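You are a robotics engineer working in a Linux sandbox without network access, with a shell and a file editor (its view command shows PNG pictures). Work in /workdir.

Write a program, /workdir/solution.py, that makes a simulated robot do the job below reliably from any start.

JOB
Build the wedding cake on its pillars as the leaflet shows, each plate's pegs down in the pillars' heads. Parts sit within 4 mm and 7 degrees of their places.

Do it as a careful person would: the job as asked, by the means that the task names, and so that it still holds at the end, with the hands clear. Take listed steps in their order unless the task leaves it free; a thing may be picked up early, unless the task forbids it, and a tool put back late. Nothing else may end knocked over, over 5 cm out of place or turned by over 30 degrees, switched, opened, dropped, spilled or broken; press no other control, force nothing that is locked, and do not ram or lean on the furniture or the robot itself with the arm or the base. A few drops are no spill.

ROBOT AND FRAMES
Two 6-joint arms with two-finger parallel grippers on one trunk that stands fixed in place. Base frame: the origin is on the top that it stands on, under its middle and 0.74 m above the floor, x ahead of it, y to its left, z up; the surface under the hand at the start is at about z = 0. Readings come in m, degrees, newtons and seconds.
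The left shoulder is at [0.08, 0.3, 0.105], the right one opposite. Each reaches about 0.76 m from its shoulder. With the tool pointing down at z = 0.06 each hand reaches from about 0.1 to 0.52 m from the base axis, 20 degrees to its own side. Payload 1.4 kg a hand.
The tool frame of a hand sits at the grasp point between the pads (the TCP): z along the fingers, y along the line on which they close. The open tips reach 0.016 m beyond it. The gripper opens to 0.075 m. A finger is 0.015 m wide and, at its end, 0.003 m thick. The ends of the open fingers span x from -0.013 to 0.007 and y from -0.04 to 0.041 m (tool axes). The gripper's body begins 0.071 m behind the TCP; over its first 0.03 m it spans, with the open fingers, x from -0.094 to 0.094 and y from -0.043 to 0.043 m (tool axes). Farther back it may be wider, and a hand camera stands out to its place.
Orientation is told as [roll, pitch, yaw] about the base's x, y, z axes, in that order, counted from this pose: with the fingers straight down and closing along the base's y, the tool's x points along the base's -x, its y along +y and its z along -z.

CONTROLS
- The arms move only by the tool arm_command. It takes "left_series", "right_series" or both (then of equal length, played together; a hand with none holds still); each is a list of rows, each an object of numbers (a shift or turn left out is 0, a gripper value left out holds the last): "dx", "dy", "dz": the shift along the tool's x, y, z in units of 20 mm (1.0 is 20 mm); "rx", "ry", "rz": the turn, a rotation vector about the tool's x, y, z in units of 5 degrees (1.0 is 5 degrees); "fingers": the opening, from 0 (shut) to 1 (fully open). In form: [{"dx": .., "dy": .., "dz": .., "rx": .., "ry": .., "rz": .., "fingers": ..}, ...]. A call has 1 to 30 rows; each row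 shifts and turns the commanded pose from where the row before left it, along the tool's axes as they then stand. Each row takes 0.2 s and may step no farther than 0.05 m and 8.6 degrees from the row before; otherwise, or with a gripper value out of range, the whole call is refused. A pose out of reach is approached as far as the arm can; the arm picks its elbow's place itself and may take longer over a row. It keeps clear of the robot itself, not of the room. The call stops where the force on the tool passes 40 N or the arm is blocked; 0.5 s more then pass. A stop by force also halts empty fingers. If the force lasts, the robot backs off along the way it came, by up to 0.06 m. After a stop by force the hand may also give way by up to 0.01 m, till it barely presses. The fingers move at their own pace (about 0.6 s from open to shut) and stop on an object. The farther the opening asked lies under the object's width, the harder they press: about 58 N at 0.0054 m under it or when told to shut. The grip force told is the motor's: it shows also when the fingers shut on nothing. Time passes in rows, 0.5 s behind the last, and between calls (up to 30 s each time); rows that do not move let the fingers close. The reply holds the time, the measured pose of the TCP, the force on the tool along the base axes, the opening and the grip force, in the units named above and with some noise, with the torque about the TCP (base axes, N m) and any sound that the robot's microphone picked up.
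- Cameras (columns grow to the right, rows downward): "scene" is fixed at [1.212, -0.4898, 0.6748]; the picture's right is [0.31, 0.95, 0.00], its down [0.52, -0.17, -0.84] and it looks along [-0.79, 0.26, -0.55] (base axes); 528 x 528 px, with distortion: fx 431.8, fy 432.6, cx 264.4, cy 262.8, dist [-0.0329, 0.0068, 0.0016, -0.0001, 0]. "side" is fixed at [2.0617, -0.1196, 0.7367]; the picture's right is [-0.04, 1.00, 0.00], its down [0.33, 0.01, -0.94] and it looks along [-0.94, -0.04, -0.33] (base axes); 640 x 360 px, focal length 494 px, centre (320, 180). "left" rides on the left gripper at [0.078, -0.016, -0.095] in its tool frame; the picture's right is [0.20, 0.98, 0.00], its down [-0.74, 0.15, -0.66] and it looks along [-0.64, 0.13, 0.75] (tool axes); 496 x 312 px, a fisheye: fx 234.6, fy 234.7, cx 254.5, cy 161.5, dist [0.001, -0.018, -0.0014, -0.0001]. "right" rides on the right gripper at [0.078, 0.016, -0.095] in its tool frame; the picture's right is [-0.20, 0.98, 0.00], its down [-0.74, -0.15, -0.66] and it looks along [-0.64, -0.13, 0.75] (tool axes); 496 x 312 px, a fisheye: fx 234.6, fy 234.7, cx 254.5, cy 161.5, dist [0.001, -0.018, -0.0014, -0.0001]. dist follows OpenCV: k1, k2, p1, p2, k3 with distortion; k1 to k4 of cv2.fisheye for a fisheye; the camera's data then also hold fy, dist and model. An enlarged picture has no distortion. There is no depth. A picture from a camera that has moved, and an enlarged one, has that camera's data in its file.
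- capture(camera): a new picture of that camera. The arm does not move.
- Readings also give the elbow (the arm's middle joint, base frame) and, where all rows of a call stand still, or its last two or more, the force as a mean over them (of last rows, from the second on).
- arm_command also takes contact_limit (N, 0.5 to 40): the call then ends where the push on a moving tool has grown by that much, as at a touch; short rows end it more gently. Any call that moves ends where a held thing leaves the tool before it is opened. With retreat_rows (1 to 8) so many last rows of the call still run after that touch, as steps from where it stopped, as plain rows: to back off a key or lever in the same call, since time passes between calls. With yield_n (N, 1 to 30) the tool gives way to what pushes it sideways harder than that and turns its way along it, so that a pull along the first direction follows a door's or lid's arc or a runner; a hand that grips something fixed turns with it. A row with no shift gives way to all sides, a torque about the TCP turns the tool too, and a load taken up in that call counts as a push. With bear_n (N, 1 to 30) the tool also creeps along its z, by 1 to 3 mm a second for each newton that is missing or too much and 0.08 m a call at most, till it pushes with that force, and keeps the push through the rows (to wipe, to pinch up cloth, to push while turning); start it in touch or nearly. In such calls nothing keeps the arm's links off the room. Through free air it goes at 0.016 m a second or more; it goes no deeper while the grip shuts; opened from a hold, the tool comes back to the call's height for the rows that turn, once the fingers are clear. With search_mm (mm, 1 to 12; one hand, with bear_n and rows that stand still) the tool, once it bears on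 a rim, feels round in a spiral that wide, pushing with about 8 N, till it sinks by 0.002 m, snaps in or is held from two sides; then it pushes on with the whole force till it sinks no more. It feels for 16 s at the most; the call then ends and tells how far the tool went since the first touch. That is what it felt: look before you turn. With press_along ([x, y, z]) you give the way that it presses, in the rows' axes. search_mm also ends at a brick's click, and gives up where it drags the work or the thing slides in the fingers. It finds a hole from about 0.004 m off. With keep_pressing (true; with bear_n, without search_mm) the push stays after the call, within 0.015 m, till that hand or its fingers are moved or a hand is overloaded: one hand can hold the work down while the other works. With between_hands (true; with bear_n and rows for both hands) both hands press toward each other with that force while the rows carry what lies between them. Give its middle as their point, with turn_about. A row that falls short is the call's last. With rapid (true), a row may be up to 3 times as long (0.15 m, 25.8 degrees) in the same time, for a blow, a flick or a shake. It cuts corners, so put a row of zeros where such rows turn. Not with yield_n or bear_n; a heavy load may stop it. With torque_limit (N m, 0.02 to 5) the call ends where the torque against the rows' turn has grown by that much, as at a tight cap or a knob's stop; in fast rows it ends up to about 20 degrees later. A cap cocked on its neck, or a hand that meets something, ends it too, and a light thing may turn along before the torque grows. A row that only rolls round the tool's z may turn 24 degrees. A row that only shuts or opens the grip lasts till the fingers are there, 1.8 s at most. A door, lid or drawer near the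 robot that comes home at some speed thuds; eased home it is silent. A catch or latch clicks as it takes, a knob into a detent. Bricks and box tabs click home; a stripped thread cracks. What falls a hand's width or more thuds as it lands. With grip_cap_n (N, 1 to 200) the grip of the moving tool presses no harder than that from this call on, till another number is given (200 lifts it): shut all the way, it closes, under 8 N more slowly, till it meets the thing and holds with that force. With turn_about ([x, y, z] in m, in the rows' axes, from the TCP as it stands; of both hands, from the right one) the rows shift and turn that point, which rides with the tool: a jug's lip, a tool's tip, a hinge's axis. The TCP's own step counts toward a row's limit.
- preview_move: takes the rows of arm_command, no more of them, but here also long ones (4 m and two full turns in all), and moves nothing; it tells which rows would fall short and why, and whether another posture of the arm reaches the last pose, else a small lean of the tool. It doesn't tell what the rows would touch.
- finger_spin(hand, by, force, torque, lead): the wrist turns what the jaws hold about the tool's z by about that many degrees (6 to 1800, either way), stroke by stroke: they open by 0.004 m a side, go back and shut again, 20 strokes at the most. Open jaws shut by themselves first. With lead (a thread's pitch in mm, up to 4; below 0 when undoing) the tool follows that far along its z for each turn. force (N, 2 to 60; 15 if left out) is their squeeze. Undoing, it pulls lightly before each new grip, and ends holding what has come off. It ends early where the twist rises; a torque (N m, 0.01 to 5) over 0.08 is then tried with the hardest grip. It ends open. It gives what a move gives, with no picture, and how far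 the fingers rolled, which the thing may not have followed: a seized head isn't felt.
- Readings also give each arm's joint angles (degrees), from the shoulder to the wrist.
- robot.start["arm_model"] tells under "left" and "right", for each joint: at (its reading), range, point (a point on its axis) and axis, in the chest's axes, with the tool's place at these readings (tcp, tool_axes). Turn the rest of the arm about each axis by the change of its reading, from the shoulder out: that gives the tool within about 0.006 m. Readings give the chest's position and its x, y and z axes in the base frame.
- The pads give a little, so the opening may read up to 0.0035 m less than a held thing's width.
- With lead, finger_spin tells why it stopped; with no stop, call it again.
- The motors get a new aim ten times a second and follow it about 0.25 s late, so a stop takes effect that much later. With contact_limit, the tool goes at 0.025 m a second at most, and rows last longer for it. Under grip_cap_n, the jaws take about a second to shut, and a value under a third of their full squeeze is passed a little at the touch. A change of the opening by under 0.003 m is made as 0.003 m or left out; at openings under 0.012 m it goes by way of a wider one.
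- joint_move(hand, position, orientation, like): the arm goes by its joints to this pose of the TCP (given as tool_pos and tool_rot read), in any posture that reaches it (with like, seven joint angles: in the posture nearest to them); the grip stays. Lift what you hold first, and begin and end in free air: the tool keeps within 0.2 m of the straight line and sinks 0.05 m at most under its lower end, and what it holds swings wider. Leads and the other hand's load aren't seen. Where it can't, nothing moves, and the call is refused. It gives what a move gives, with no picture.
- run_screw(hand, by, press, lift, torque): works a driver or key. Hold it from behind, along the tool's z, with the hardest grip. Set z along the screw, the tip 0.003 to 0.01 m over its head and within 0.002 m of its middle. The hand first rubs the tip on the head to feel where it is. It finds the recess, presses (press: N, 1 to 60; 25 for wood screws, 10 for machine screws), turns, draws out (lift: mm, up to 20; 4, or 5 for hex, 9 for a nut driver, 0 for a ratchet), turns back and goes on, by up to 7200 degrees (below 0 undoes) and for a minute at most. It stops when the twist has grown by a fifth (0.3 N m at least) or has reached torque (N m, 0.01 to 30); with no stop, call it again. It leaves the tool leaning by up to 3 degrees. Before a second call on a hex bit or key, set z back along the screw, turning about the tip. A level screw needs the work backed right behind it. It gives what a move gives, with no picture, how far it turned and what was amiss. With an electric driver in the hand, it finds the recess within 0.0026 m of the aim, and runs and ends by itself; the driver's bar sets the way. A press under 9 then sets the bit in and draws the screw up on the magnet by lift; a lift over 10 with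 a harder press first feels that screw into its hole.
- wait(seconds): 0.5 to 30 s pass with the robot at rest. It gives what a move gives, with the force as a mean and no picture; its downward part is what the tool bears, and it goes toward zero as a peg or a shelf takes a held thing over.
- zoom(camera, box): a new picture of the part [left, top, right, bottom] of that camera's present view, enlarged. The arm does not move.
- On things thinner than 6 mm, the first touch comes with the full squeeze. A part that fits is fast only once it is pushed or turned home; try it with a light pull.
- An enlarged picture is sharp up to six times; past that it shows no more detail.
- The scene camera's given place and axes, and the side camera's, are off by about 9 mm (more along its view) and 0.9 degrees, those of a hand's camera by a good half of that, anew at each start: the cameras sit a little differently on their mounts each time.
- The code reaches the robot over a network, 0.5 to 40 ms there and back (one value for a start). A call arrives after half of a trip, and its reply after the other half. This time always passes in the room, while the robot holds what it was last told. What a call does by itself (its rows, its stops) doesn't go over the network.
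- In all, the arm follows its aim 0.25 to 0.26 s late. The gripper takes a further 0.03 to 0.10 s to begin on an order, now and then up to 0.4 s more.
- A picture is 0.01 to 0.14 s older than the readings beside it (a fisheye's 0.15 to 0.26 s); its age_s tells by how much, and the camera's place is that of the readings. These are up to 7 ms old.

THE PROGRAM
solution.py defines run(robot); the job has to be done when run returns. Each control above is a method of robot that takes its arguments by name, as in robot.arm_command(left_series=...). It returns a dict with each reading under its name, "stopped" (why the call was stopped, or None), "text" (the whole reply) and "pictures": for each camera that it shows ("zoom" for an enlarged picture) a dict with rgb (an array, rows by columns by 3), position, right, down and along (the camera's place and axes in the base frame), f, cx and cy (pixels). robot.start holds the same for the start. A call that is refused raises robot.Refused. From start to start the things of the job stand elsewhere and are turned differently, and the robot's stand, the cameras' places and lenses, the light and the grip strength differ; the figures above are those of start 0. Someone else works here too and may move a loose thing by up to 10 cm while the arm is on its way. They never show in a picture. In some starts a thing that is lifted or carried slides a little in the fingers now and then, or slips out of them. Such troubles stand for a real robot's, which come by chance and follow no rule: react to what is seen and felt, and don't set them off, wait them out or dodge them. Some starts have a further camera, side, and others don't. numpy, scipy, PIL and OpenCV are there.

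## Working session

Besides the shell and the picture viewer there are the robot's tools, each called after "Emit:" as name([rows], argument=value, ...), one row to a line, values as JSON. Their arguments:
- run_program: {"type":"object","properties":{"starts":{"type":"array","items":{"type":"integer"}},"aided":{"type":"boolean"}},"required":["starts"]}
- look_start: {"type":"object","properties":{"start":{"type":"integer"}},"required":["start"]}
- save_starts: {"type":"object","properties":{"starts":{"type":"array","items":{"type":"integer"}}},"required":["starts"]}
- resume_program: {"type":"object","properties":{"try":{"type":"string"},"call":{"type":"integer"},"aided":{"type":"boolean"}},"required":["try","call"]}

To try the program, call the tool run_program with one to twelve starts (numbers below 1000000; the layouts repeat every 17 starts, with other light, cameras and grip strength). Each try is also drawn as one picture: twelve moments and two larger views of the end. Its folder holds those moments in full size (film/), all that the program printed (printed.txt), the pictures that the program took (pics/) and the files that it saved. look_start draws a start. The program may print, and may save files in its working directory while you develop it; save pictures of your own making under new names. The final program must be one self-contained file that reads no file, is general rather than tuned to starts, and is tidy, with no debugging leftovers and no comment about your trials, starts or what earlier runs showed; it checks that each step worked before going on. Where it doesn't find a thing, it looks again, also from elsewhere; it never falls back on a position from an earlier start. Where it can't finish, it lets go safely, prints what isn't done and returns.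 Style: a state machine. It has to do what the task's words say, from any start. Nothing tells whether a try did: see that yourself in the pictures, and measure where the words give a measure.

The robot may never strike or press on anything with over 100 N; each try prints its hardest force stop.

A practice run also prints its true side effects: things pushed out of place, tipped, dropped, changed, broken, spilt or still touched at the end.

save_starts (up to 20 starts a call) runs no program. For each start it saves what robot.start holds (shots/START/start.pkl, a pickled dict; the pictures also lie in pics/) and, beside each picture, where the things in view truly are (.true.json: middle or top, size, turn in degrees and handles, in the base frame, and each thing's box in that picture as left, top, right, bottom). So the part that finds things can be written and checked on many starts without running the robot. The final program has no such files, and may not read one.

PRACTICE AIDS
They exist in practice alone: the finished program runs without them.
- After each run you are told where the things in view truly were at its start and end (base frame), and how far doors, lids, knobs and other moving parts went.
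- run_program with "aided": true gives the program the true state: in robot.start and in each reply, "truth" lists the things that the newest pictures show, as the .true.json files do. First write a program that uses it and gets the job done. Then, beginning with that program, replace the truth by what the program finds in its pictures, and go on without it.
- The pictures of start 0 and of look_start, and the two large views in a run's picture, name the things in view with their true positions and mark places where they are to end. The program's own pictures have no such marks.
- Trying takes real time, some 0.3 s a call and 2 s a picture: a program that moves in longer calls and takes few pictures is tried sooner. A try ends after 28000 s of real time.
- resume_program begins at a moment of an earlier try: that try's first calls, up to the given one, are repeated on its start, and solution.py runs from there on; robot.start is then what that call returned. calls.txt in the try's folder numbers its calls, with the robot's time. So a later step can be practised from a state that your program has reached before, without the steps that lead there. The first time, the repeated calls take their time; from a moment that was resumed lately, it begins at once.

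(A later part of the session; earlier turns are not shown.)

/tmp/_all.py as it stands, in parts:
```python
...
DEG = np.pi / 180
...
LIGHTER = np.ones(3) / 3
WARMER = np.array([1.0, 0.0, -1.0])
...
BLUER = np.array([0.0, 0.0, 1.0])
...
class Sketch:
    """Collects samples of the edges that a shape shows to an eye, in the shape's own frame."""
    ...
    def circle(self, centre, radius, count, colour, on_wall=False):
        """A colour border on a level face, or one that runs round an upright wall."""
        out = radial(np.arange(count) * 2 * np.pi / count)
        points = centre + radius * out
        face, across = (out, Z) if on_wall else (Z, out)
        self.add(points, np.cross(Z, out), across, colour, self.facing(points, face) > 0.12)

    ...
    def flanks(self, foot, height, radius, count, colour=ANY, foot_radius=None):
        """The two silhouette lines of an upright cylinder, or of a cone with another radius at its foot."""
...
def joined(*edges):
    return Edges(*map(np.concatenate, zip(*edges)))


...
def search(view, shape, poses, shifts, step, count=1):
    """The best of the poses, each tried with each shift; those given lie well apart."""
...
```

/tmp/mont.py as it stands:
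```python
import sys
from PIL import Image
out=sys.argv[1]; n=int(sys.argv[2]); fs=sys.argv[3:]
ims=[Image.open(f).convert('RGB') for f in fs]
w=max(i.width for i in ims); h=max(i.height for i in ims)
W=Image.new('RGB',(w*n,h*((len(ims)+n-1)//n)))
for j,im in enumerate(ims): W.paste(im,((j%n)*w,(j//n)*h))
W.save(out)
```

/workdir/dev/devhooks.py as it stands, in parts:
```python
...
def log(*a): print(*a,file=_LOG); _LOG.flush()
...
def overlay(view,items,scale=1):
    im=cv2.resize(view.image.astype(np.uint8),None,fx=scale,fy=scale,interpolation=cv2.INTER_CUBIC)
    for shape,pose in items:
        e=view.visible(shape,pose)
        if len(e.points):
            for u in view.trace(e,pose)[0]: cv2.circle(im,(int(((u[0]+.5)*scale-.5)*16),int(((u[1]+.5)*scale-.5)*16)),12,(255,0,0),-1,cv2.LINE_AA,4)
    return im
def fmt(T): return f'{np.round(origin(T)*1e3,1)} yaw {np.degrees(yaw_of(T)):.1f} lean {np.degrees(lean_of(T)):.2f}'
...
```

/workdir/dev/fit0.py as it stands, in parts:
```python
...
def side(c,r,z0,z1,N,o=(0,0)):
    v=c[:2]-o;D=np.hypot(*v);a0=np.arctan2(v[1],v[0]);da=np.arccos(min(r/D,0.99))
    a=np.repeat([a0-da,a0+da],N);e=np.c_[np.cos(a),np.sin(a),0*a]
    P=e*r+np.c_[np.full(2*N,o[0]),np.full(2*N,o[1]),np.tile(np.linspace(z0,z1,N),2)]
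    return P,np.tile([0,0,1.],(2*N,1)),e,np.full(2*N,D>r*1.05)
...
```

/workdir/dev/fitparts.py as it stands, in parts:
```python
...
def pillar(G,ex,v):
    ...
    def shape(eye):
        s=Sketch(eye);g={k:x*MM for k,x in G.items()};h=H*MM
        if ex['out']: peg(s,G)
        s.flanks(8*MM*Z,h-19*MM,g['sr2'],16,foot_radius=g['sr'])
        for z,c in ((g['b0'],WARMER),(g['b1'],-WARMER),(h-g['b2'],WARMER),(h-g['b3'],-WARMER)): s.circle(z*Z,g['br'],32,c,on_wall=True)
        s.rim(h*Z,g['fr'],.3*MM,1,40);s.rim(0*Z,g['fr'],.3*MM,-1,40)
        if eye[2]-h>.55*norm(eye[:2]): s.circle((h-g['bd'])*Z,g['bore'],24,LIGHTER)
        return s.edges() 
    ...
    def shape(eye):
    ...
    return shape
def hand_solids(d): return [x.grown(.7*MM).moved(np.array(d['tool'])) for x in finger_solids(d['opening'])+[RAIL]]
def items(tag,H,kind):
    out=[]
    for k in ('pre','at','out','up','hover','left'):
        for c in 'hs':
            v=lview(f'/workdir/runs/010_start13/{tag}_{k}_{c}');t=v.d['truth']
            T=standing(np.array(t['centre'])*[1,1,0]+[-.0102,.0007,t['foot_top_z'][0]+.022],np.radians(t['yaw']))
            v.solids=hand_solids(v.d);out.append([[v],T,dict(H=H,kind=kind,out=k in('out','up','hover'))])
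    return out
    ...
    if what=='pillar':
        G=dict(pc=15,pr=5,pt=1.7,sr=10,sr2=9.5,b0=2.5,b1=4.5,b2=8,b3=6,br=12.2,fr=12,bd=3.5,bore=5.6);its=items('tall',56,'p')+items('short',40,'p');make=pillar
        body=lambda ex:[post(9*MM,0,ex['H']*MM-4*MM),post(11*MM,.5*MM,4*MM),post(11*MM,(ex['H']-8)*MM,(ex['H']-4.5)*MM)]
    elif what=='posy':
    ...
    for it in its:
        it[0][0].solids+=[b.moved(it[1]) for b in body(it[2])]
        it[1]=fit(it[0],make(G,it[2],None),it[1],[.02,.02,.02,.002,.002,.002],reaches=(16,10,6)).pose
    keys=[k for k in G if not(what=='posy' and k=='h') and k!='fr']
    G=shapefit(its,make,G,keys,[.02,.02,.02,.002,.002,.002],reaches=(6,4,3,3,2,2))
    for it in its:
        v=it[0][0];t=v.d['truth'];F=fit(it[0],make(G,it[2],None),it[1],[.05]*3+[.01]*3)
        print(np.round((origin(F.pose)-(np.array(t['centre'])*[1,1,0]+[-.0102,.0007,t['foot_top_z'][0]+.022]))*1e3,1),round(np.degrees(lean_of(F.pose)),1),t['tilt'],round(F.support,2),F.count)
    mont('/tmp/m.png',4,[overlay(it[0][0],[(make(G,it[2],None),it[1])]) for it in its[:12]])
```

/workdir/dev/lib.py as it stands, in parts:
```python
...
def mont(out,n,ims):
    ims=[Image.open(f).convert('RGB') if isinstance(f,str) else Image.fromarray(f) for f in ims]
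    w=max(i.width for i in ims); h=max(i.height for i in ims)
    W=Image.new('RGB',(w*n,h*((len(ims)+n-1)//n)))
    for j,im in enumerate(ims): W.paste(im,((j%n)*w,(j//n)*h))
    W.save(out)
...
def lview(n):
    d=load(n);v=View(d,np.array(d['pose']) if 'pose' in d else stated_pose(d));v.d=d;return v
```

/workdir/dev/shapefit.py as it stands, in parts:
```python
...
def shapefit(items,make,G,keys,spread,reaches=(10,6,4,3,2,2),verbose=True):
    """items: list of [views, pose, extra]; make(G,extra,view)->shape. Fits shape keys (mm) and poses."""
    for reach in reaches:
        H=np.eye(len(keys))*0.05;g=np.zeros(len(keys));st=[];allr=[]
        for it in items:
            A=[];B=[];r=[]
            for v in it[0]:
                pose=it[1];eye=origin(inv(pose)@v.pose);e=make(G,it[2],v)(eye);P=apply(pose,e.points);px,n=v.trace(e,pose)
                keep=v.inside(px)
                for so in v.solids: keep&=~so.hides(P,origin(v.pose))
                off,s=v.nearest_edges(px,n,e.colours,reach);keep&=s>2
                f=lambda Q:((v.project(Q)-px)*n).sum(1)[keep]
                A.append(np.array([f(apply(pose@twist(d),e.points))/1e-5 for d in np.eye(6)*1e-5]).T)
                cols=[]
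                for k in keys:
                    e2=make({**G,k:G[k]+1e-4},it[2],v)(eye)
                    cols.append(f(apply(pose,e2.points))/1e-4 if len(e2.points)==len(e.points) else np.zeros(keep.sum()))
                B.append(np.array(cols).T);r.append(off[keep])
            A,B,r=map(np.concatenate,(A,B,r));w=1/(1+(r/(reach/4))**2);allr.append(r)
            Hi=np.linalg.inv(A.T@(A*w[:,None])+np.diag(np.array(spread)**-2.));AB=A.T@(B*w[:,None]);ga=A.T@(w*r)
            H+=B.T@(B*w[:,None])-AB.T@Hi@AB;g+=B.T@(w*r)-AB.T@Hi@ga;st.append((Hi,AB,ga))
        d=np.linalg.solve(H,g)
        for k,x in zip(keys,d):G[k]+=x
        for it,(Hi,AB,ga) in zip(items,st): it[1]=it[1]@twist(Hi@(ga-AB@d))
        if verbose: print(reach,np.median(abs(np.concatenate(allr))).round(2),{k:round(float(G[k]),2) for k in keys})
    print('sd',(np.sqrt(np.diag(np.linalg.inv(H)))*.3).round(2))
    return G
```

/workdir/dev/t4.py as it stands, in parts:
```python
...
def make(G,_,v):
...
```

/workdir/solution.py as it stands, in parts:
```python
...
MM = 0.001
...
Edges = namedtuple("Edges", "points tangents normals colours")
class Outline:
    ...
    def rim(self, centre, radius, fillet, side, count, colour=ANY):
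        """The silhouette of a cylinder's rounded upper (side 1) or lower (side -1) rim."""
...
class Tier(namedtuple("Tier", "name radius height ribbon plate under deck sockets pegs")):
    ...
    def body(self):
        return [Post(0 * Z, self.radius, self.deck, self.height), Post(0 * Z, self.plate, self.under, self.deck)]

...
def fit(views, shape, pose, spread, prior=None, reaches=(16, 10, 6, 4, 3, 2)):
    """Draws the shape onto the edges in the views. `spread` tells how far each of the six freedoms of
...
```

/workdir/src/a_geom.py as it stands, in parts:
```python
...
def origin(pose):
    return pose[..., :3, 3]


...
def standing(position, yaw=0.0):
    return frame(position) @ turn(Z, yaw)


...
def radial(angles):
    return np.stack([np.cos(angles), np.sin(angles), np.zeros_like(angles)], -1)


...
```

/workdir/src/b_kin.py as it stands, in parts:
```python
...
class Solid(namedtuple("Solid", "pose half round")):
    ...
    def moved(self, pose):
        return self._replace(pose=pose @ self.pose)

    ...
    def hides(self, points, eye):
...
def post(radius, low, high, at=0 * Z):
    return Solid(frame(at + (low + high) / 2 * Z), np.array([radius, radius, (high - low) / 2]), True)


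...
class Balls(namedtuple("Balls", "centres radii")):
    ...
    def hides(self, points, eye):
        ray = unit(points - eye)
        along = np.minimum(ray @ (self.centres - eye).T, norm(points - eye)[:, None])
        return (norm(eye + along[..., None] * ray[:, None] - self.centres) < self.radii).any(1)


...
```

View /tmp/m.png

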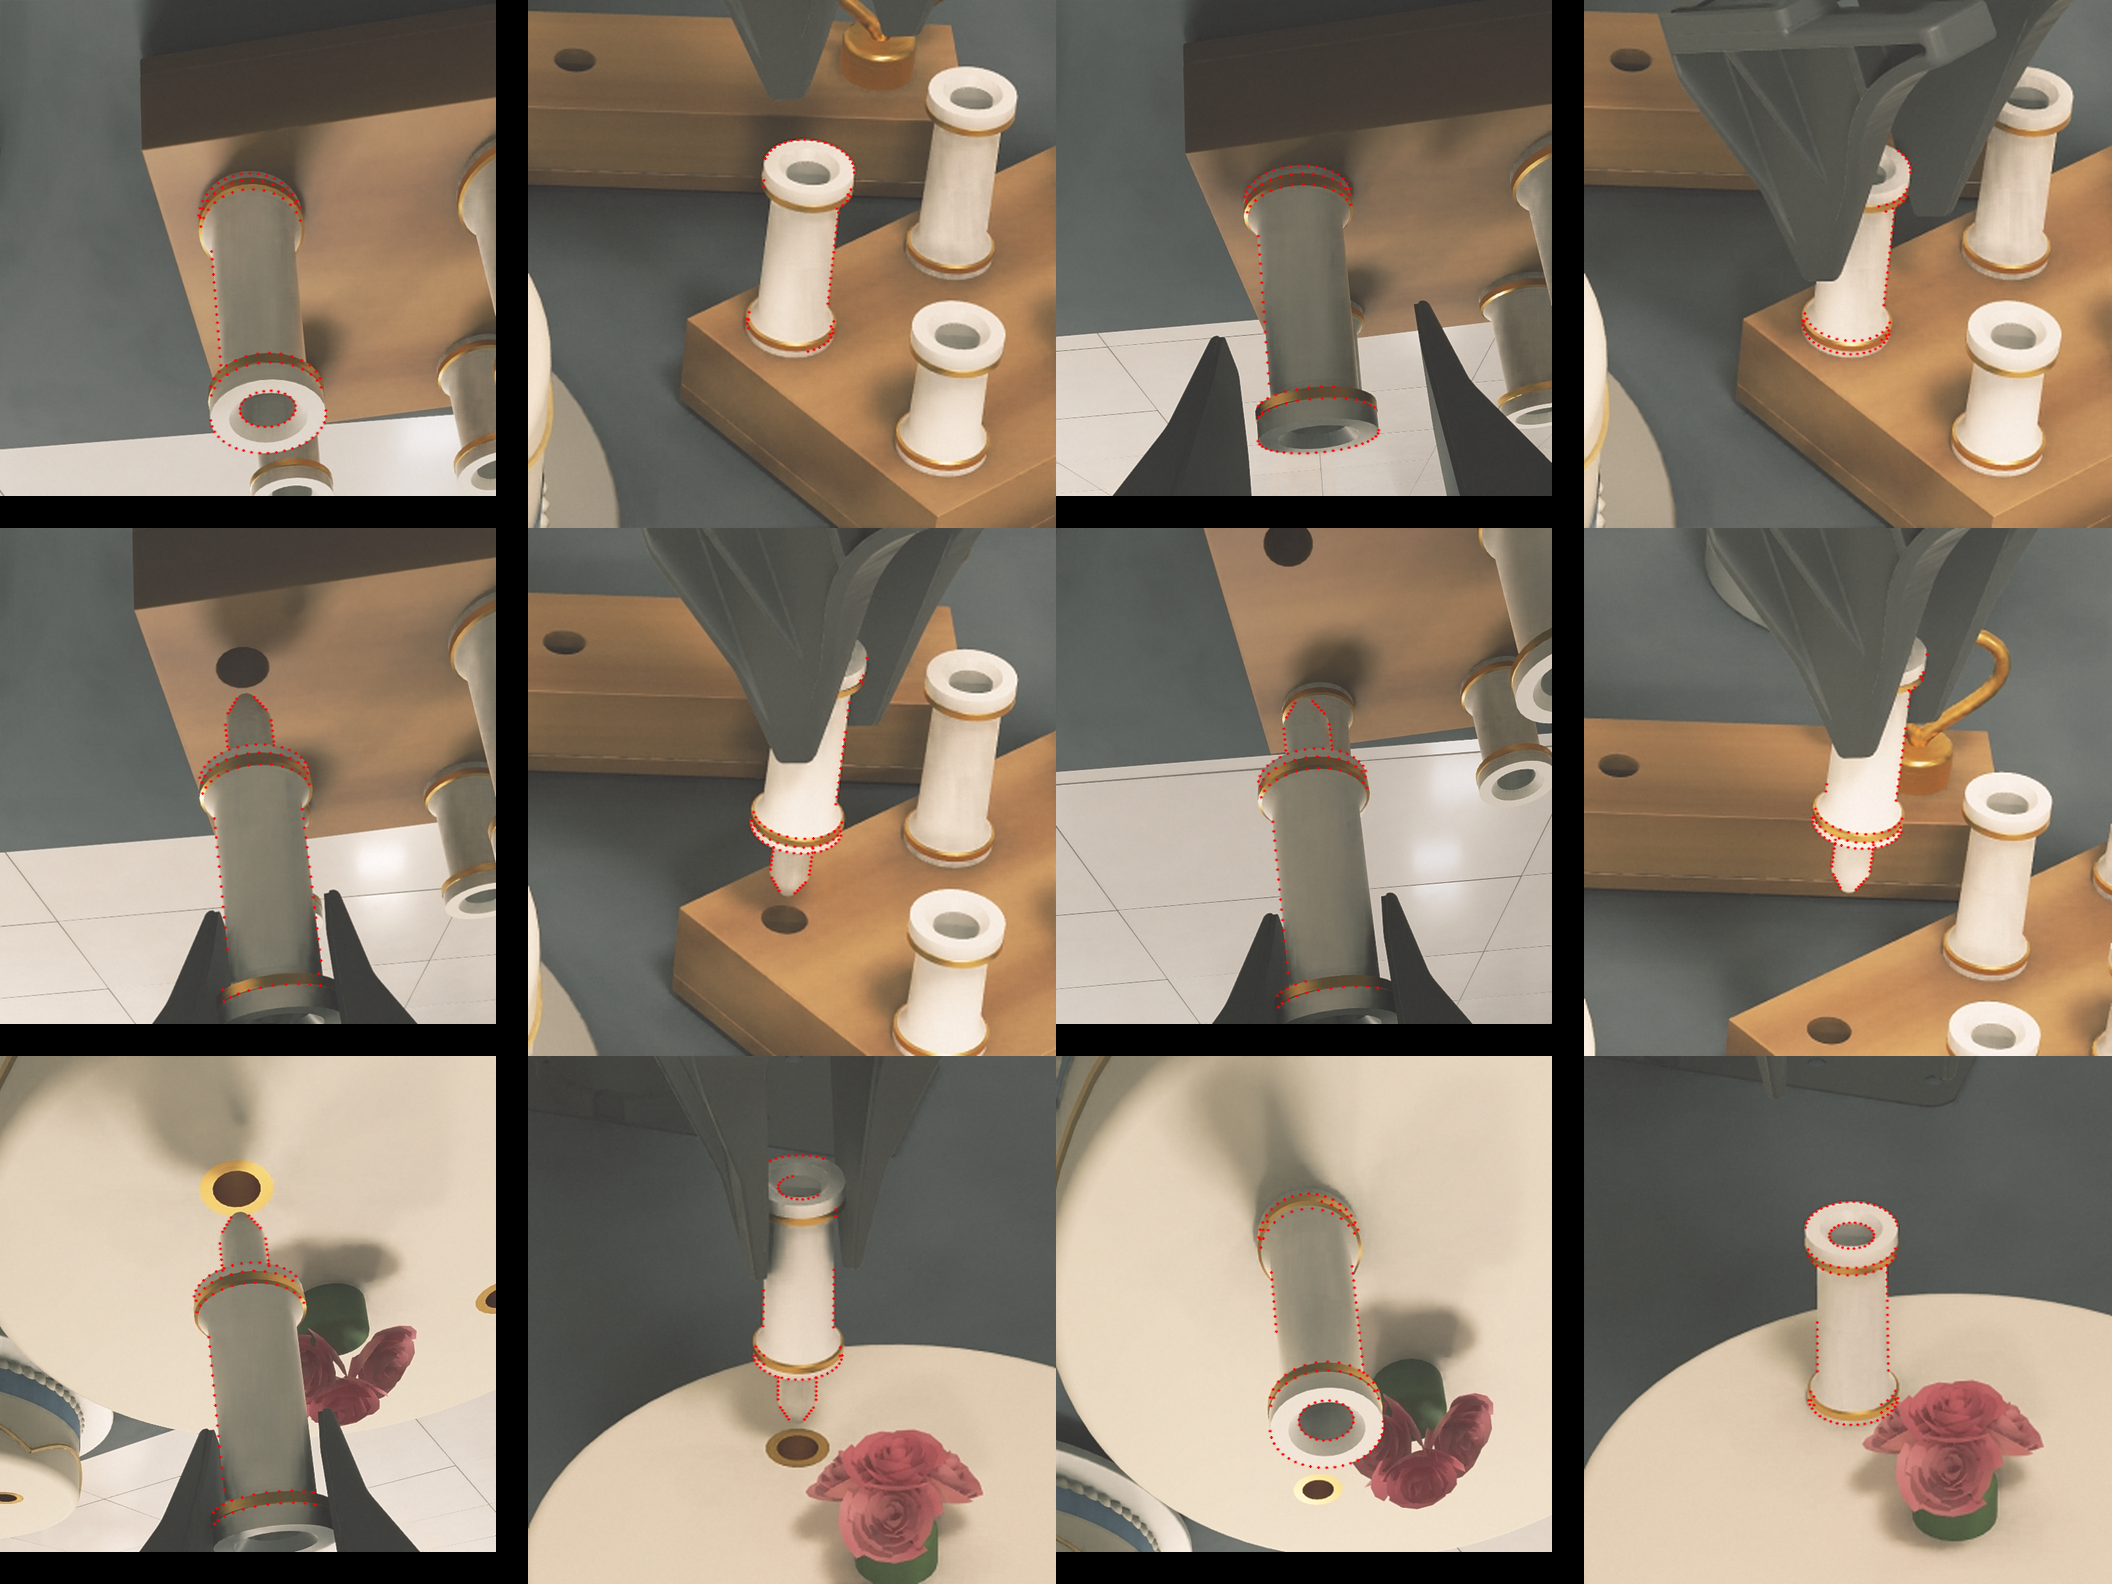

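```bash
cd /workdir/dev; python3 - <<'EOF'
s=open('shapefit.py').read()
s=s.replace("for so in v.solids: keep&=~so.hides(P,origin(v.pose))","for so in v.solids+[b.moved(pose) for b in it[2].get('body',[])]: keep&=~so.hides(P,origin(v.pose))")
open('shapefit.py','w').write(s)
s=open('fitparts.py').read()
s=s.replace("""        it[0][0].solids+=[b.moved(it[1]) for b in body(it[2])]
        it[1]=fit(it[0],make(G,it[2],None),""","""        it[2]['body']=body(it[2])
        it[1]=fit(it[0],hid(make(G,it[2],None),it[2]),""")
s=s.replace("F=fit(it[0],make(G,it[2],None),","F=fit(it[0],hid(make(G,it[2],None),it[2]),").replace("[(make(G,it[2],None),it[1])]","[(hid(make(G,it[2],None),it[2]),it[1])]")
s=s.replace("def hand_solids","""def hid(shape,ex):
    def f(eye):
        e=shape(eye);k=np.ones(len(e.points),bool)
        for b in ex['body']: k&=~b.hides(e.points,eye)
        return Edges(*(p[k] for p in e))
    return f
def hand_solids""")
s=s.replace("and k!='fr']","and k not in('br','r')]")
s=s.replace("G=dict(pc=15,pr=5,pt=1.7,sr=10,sr2=9.5,b0=2.5,b1=4.5,b2=8,b3=6,br=12.2,fr=12,bd=3.5,bore=5.6)","G=dict(pc=15.6,pr=5.15,pt=2,sr=9.5,sr2=9.1,b0=2.2,b1=4.2,b2=6.7,b3=4.5,br=12,fr=11.8,fr0=11.8,bd=2.5,bore=5.8,z0=0)")
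s=s.replace("s.rim(0*Z,g['fr'],.3*MM,-1,40)","s.rim(g['z0']*Z,g['fr0'],.3*MM,-1,40)").replace("post(9*MM,0","post(8.5*MM,0")
s=s.replace("reaches=(6,4,3,3,2,2))","reaches=(6,4,3,3,2,2,2,2),verbose=False);print({k:round(float(x),2) for k,x in G.items()})").replace("for it in its[:12]]","for it in its[:12] if it is not its[2] and it is not its[3] and it is not its[6] and it is not its[7]]").replace("'/tmp/m.png'","f'/tmp/m_{what}.png'")
open('fitparts.py','w').write(s)
EOF
for w in pillar posy heart; do python3 fitparts.py $w; done; python3 /tmp/mont.py /tmp/m.png 1 /tmp/m_posy.png /tmp/m_heart.png
```

```text
sd [0.05 0.01 0.03 0.01 0.01 0.02 0.02 0.02 0.02 0.01 0.01 0.02 0.01 0.03]
{'pc': 15.85, 'pr': 5.16, 'pt': 2.1, 'sr': 9.49, 'sr2': 9.09, 'b0': 1.99, 'b1': 4.02, 'b2': 6.5, 'b3': 4.24, 'br': 12.0, 'fr': 12.06, 'fr0': 11.91, 'bd': 2.52, 'bore': 5.82, 'z0': -0.26}
[1.8 1.  0.4] 1.2 0 0.7 148
[-8.8 -0.2 -5.6] 1.2 0 0.72 154
[ 0.7 -0.5  0.7] 0.7 0 0.76 128
[-3.1  0.3 -0.4] 2.6 0 0.58 83
[0.6 0.1 1.4] 0.9 1 0.78 120
[5.5 1.1 3.7] 1.4 1 0.75 95
[ 1.  -0.1  0.7] 1.2 1 0.86 120
[5.5 0.6 3.2] 1.6 1 0.78 98
[ 0.2 -1.4  0.5] 1.0 1 0.85 123
[ 0.8 -0.3  0.5] 1.2 1 0.76 140
[ 1.2  0.7 -0.1] 1.1 0 0.75 148
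[1.8 0.7 0.9] 0.2 0 0.72 150
[0.1 0.  1.5] 0.3 0 0.77 150
[2.2 0.5 1. ] 0.3 0 0.81 150
[ 1.  -0.6  0.1] 1.5 0 0.77 128
[-9.1  0.4 -6.3] 2.6 0 0.65 78
[ 0.3 -0.1  1.7] 0.9 1 0.9 137
[ 1.4  0.3 -0.1] 1.8 1 0.78 86
[-0.2 -0.3  1.6] 1.0 1 0.86 137
[-1.9  0.4 -2.4] 2.0 1 0.77 86
[1.7 0.4 0.7] 1.7 1 0.86 136
[1.6 1.1 0.5] 1.7 1 0.78 88
[ 0.  -0.3  1.9] 0.3 0 0.78 148
[-8.9  0.2 -6.7] 1.6 0 0.71 148
sd [0.09 0.01 0.05 0.1 ]
{'pc': 15.73, 'pr': 5.15, 'pt': 2.04, 'r': 11.0, 'h': 12.0, 'f0': 0.39}
[1.1 0.9 0.1] 0.2 0 0.95 22
[-1.1  0.8 -1.5] 1.3 0 0.91 34
[0.8 1.2 0.6] 0.5 0 0.95 39
[-0.1  0.9 -0.8] 1.1 0 0.96 23
[0.3 0.7 1.3] 0.5 0 0.97 63
[ 0.   1.1 -0.8] 0.4 0 0.86 51
[0.7 0.2 0.9] 1.2 0 0.83 65
[-6.2 -0.1 -4.5] 0.7 0 0.94 53
[ 1.  -1.4  0.3] 1.0 1 0.92 63
[-0.3  0.2 -0.6] 0.5 1 0.89 56
[-0.1 -0.2 -0.5] 0.4 0 1.0 20
[-1.  -0.3 -1.7] 0.1 0 0.93 30
sd [0.07 0.01 0.04 0.04 0.07 0.02 0.04 0.03 0.  ]
{'pc': 15.96, 'pr': 5.13, 'pt': 2.17, 'r': 11.0, 'h': 11.92, 'f0': 0.21, 'hx': 22.66, 'hz': 34.84, 'hs': 22.29, 'w': 2.41}
[0.5 1.8 1. ] 0.9 0 0.7 104
[-2.8  1.1 -2.7] 1.0 0 0.86 118
[1.4 1.4 0.6] 0.2 0 0.8 112
[ 0.2  1.4 -0.4] 0.4 0 1.0 15
[0.2 1.1 2.5] 0.8 1 0.84 128
[-5.2  0.9 -3.1] 1.6 1 0.84 50
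[0.2 1.  2.2] 0.8 1 0.86 129
[-3.   1.  -1.9] 1.5 1 0.92 53
[1.2 0.3 2. ] 0.7 1 0.88 129
[-5.6  0.2 -3.6] 1.3 1 0.88 48
[-0.   1.9  0.8] 0.7 0 0.68 100
[-5.   0.4 -4.3] 1.3 0 0.81 120
```

View /tmp/m.png

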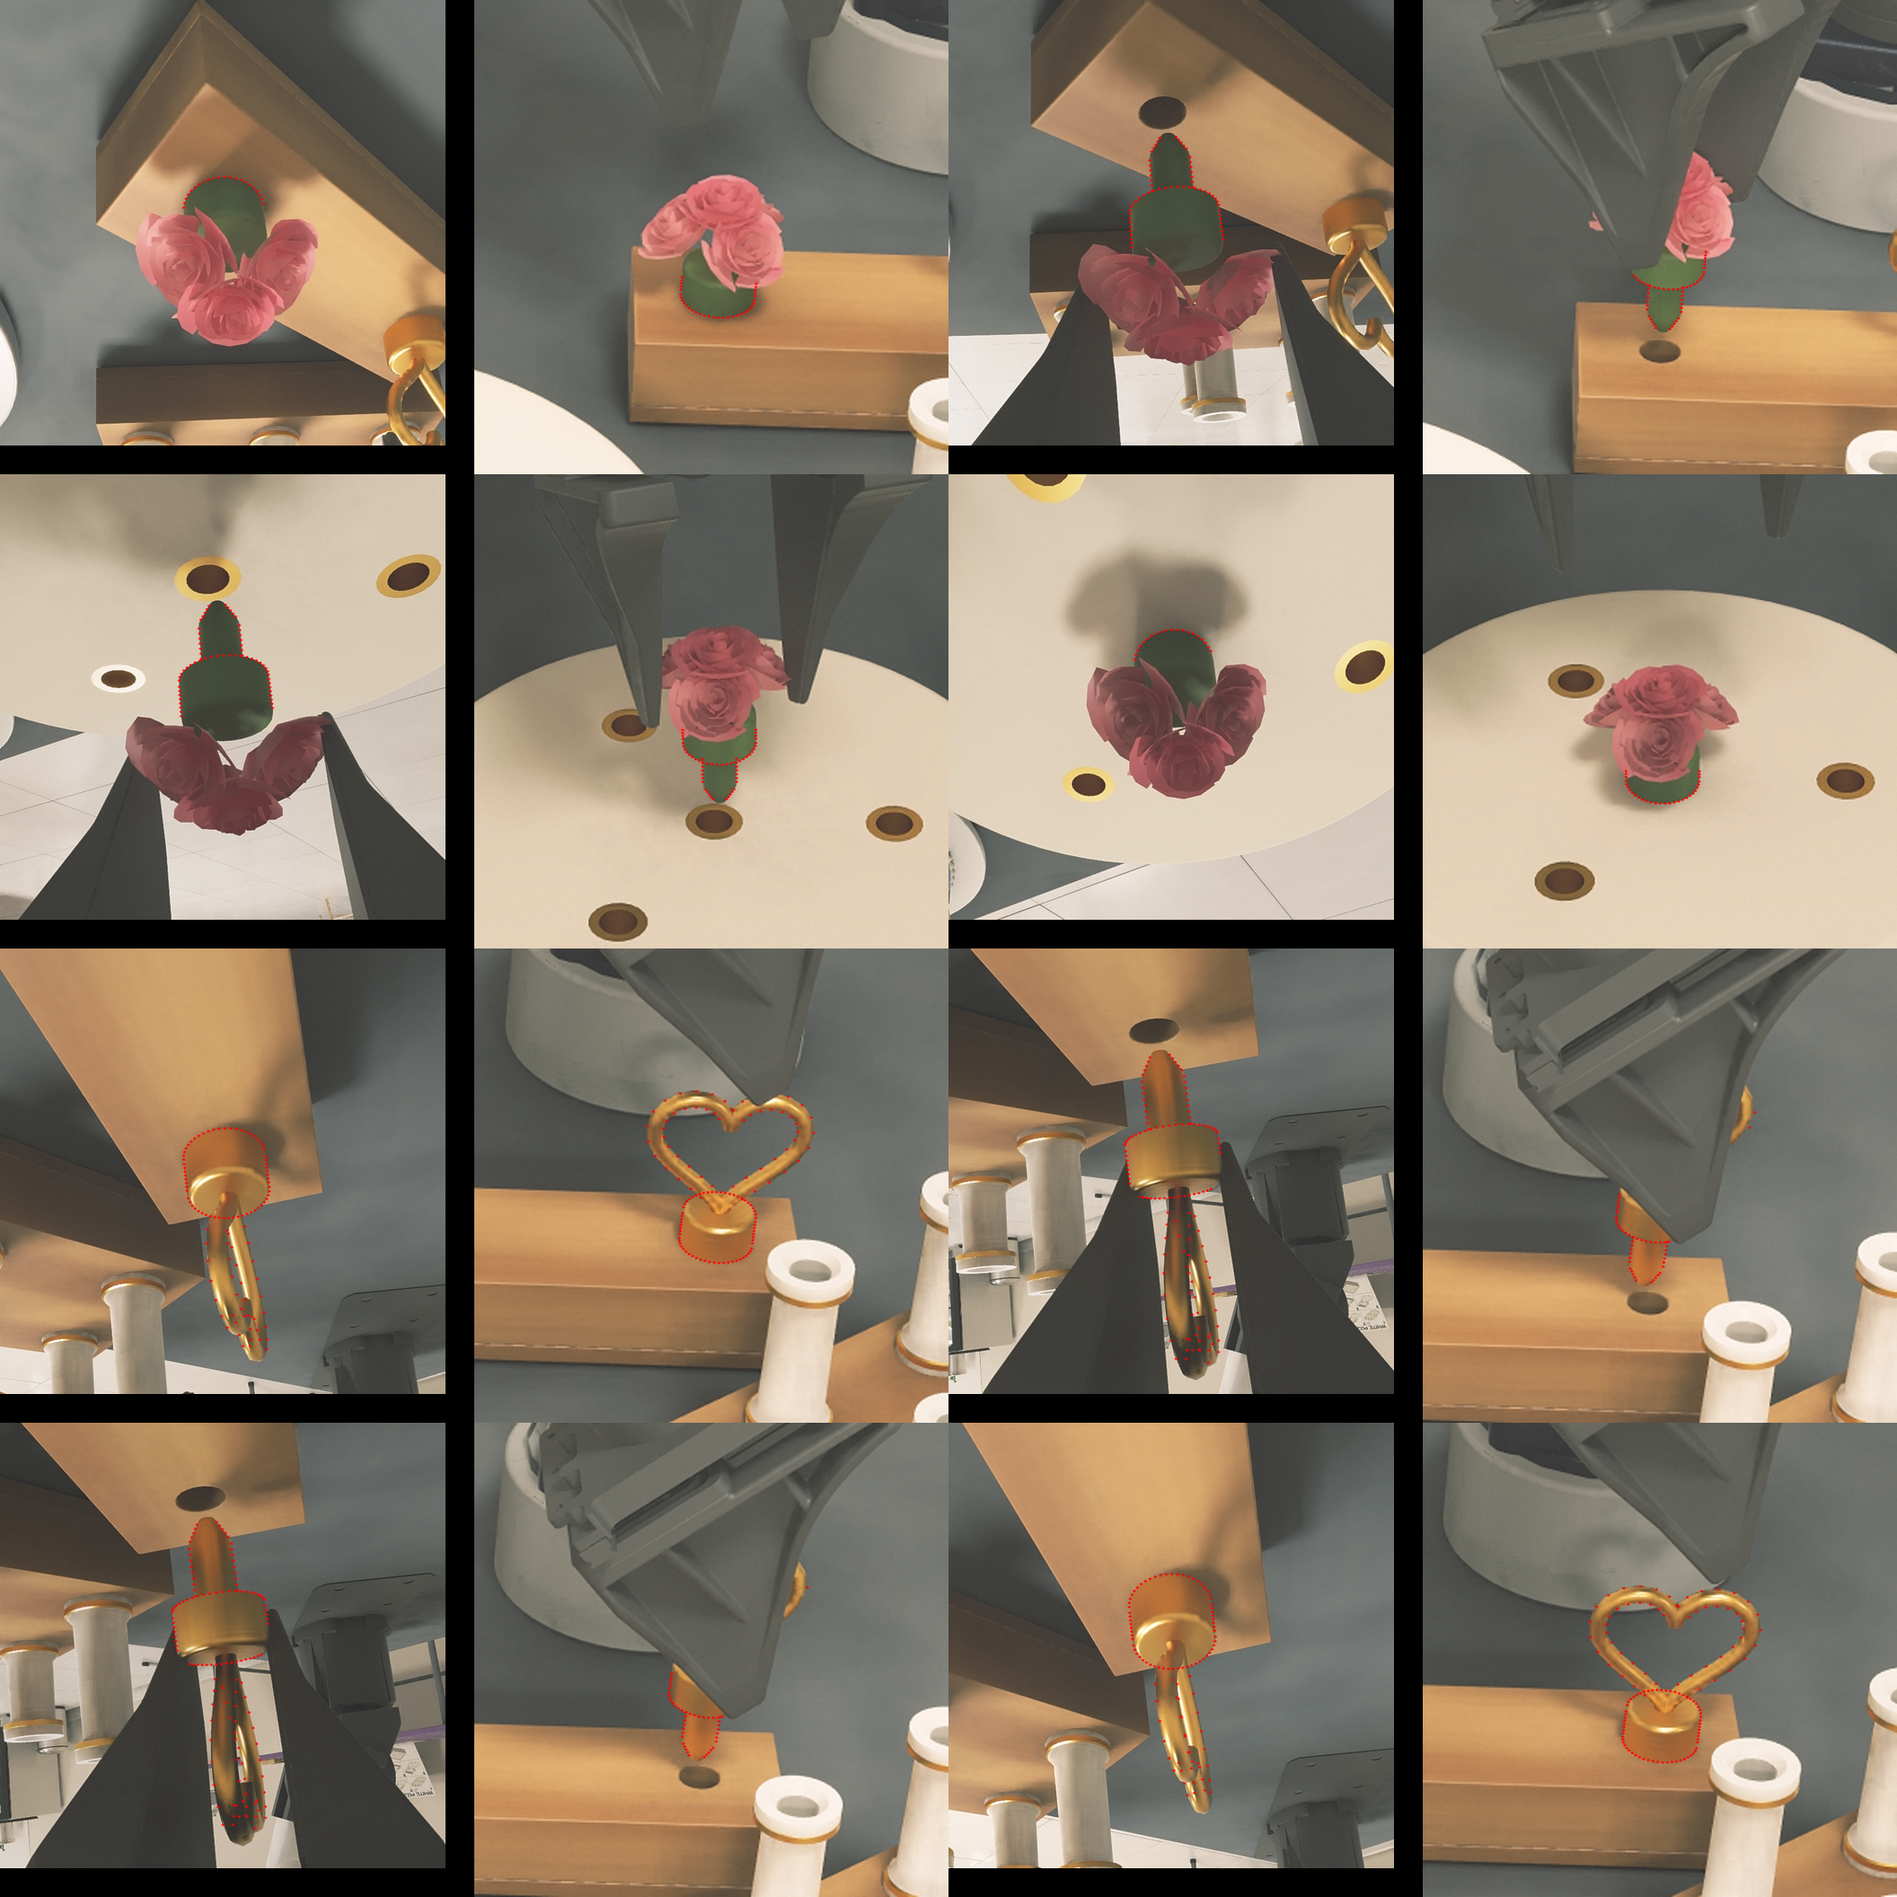

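```bash
cd /workdir; cat > src/c_things.py <<'EOF'


# ---------------------------------------------------------------- the kinds of things

SOCKET_BORE, SOCKET_RING = 5.6 * MM, 8.7 * MM
PEG_LENGTH = 22 * MM
THIRDS = radial(np.radians([90, 210, 330]))


class Tier:
    """A cake on its plate. The origin is below the middle, on the level that the tier stands on."""

    symmetry = 120 * DEG

    def __init__(self, name, radius, height, ribbon, plate, under, deck, sockets, pegs):
        self.name, self.radius, self.height, self.ribbon = name, radius, height, ribbon
        self.plate, self.under, self.deck, self.sockets, self.pegs = plate, under, deck, sockets, pegs
        self.body = [post(radius, deck, height), post(plate, under, deck)]
        self.feet = [post(5 * MM, 0, under, peg) for peg in pegs]
        self.middle, self.reach = height / 2 * Z, plate + 15 * MM

    def outline(self, eye):
        """The edges that look the same however the tier is turned."""
        sketch = Sketch(eye)
        count = int(1500 * self.radius) + 40
        sketch.circle(self.ribbon * Z, self.radius + 0.3 * MM, count, WARMER, on_wall=True)
        sketch.rim(self.height * Z, self.radius, 5 * MM, 1, count)
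        sketch.flanks((self.ribbon + 2 * MM) * Z, self.height - self.ribbon - 7 * MM, self.radius, 8)
        sketch.rim(self.deck * Z, self.plate, 1 * MM, 1, count)
        sketch.rim(self.under * Z, self.plate, 1 * MM, -1, count)
        return sketch.edges([post(self.radius - 2 * MM, self.deck, self.height - 2 * MM),
                             post(self.radius + 4 * MM, self.deck, self.deck + 5 * MM)])

    def marks(self, eye):
        """The edges that tell how the tier is turned: its sockets from above, its pegs from the side."""
        sketch = Sketch(eye)
        for socket in self.sockets:
            sketch.circle(socket, SOCKET_BORE, 20, LIGHTER)
            sketch.circle(socket, SOCKET_RING, 20, BLUER)
        for peg in self.pegs:
            sketch.flanks(peg + 3 * MM * Z, self.under - 3.5 * MM, 5 * MM, 10)
        return sketch.edges([self.body[1]])

    def edges(self, eye):
        return joined(self.outline(eye), self.marks(eye))


BOTTOM = Tier("bottom tier", 100 * MM, 72 * MM, 28.4 * MM, 122 * MM, 0.0, 10 * MM,
              np.r_[55 * THIRDS + 72 * Z, [72 * Z]] * MM, np.zeros((0, 3)))
MIDDLE = Tier("middle tier", 68 * MM, 67 * MM, 33.4 * MM, 86 * MM, 11 * MM, 17 * MM,
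              (34 * THIRDS + 67 * Z) * MM, 55 * MM * THIRDS)
TOP = Tier("top tier", 40 * MM, 62 * MM, 33.6 * MM, 58 * MM, 11 * MM, 17 * MM,
           np.array([62 * MM * Z]), 34 * MM * THIRDS)
EOF
cd dev; cat > t10.py <<'EOF'
from lib import *
ims=[]
for k in ('up3','moved'):
    s=lview(f'/workdir/runs/009_start12/s_{k}');h=lview(f'/workdir/runs/009_start12/h_{k}')
    import re
    L=open('/workdir/runs/009_start12/log.txt').read().split('\n');i=[j for j,l in enumerate(L) if l.startswith(k+' ')][0];print(L[i:i+3])
    m=re.search(r'scene \[(.*?)\] yaw (\S+)',L[i+2]);T=standing(np.array(m[1].split(),float)/1e3,np.radians(float(m[2])))
    F=fit([s],MIDDLE.edges,T,[.1]*3+[.02]*3);print(fmt(F.pose),F.support)
    F=fit([h],MIDDLE.outline,F.pose,[.03]*3+[.003]*3);print(fmt(F.pose),F.support)
    ims+=[overlay(h,[(MIDDLE.edges,F.pose)],1.5)]
mont('/tmp/m.png',2,ims)
EOF
python3 t10.py
```

```text
['up3 t 86.0 p [ 514.9 -338.5  122. ] read-cmd [ 1.1  2.1 -1.9] [ 0.34  0.63 -0.02] F [-1.1, 1.2, -3.0] T [-0.22, 0.17, -0.03] w 0.0046 56.7 ', '   truth [0.586, -0.268, 0.138] 132.0 2 [0.102, 0.175]', '   scene [ 572.7 -267.2  104.9] yaw 132.0 lean 1.49 0.97 in tool [-0.3 -2.8 92.1] [-0.3  1. ]']
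[ 572.7 -267.2  104.9] yaw 132.0 lean 1.49 0.9567567567567568
[ 572.3 -267.4  105.3] yaw 132.0 lean 1.42 0.7007874015748031
['moved t 120.9 p [ 482.5 -378.   181. ] read-cmd [ 0.2  1.5 -2.9] [ 0.05  0.16 -0.03] F [-0.1, -0.6, -6.4] T [-0.25, 0.22, -0.03] w 0.0046 56.5 ', '   truth [0.554, -0.308, 0.196] 132.0 2 [0.16, 0.233]', '   scene [ 540.6 -308.   163.2] yaw 132.2 lean 1.48 0.97 in tool [-1.1 -3.7 91.3] [-0.3  1.3]']
[ 540.5 -308.   163.2] yaw 132.2 lean 1.49 0.9565217391304348
[ 540.3 -307.4  163.8] yaw 132.2 lean 1.60 0.6796875
```

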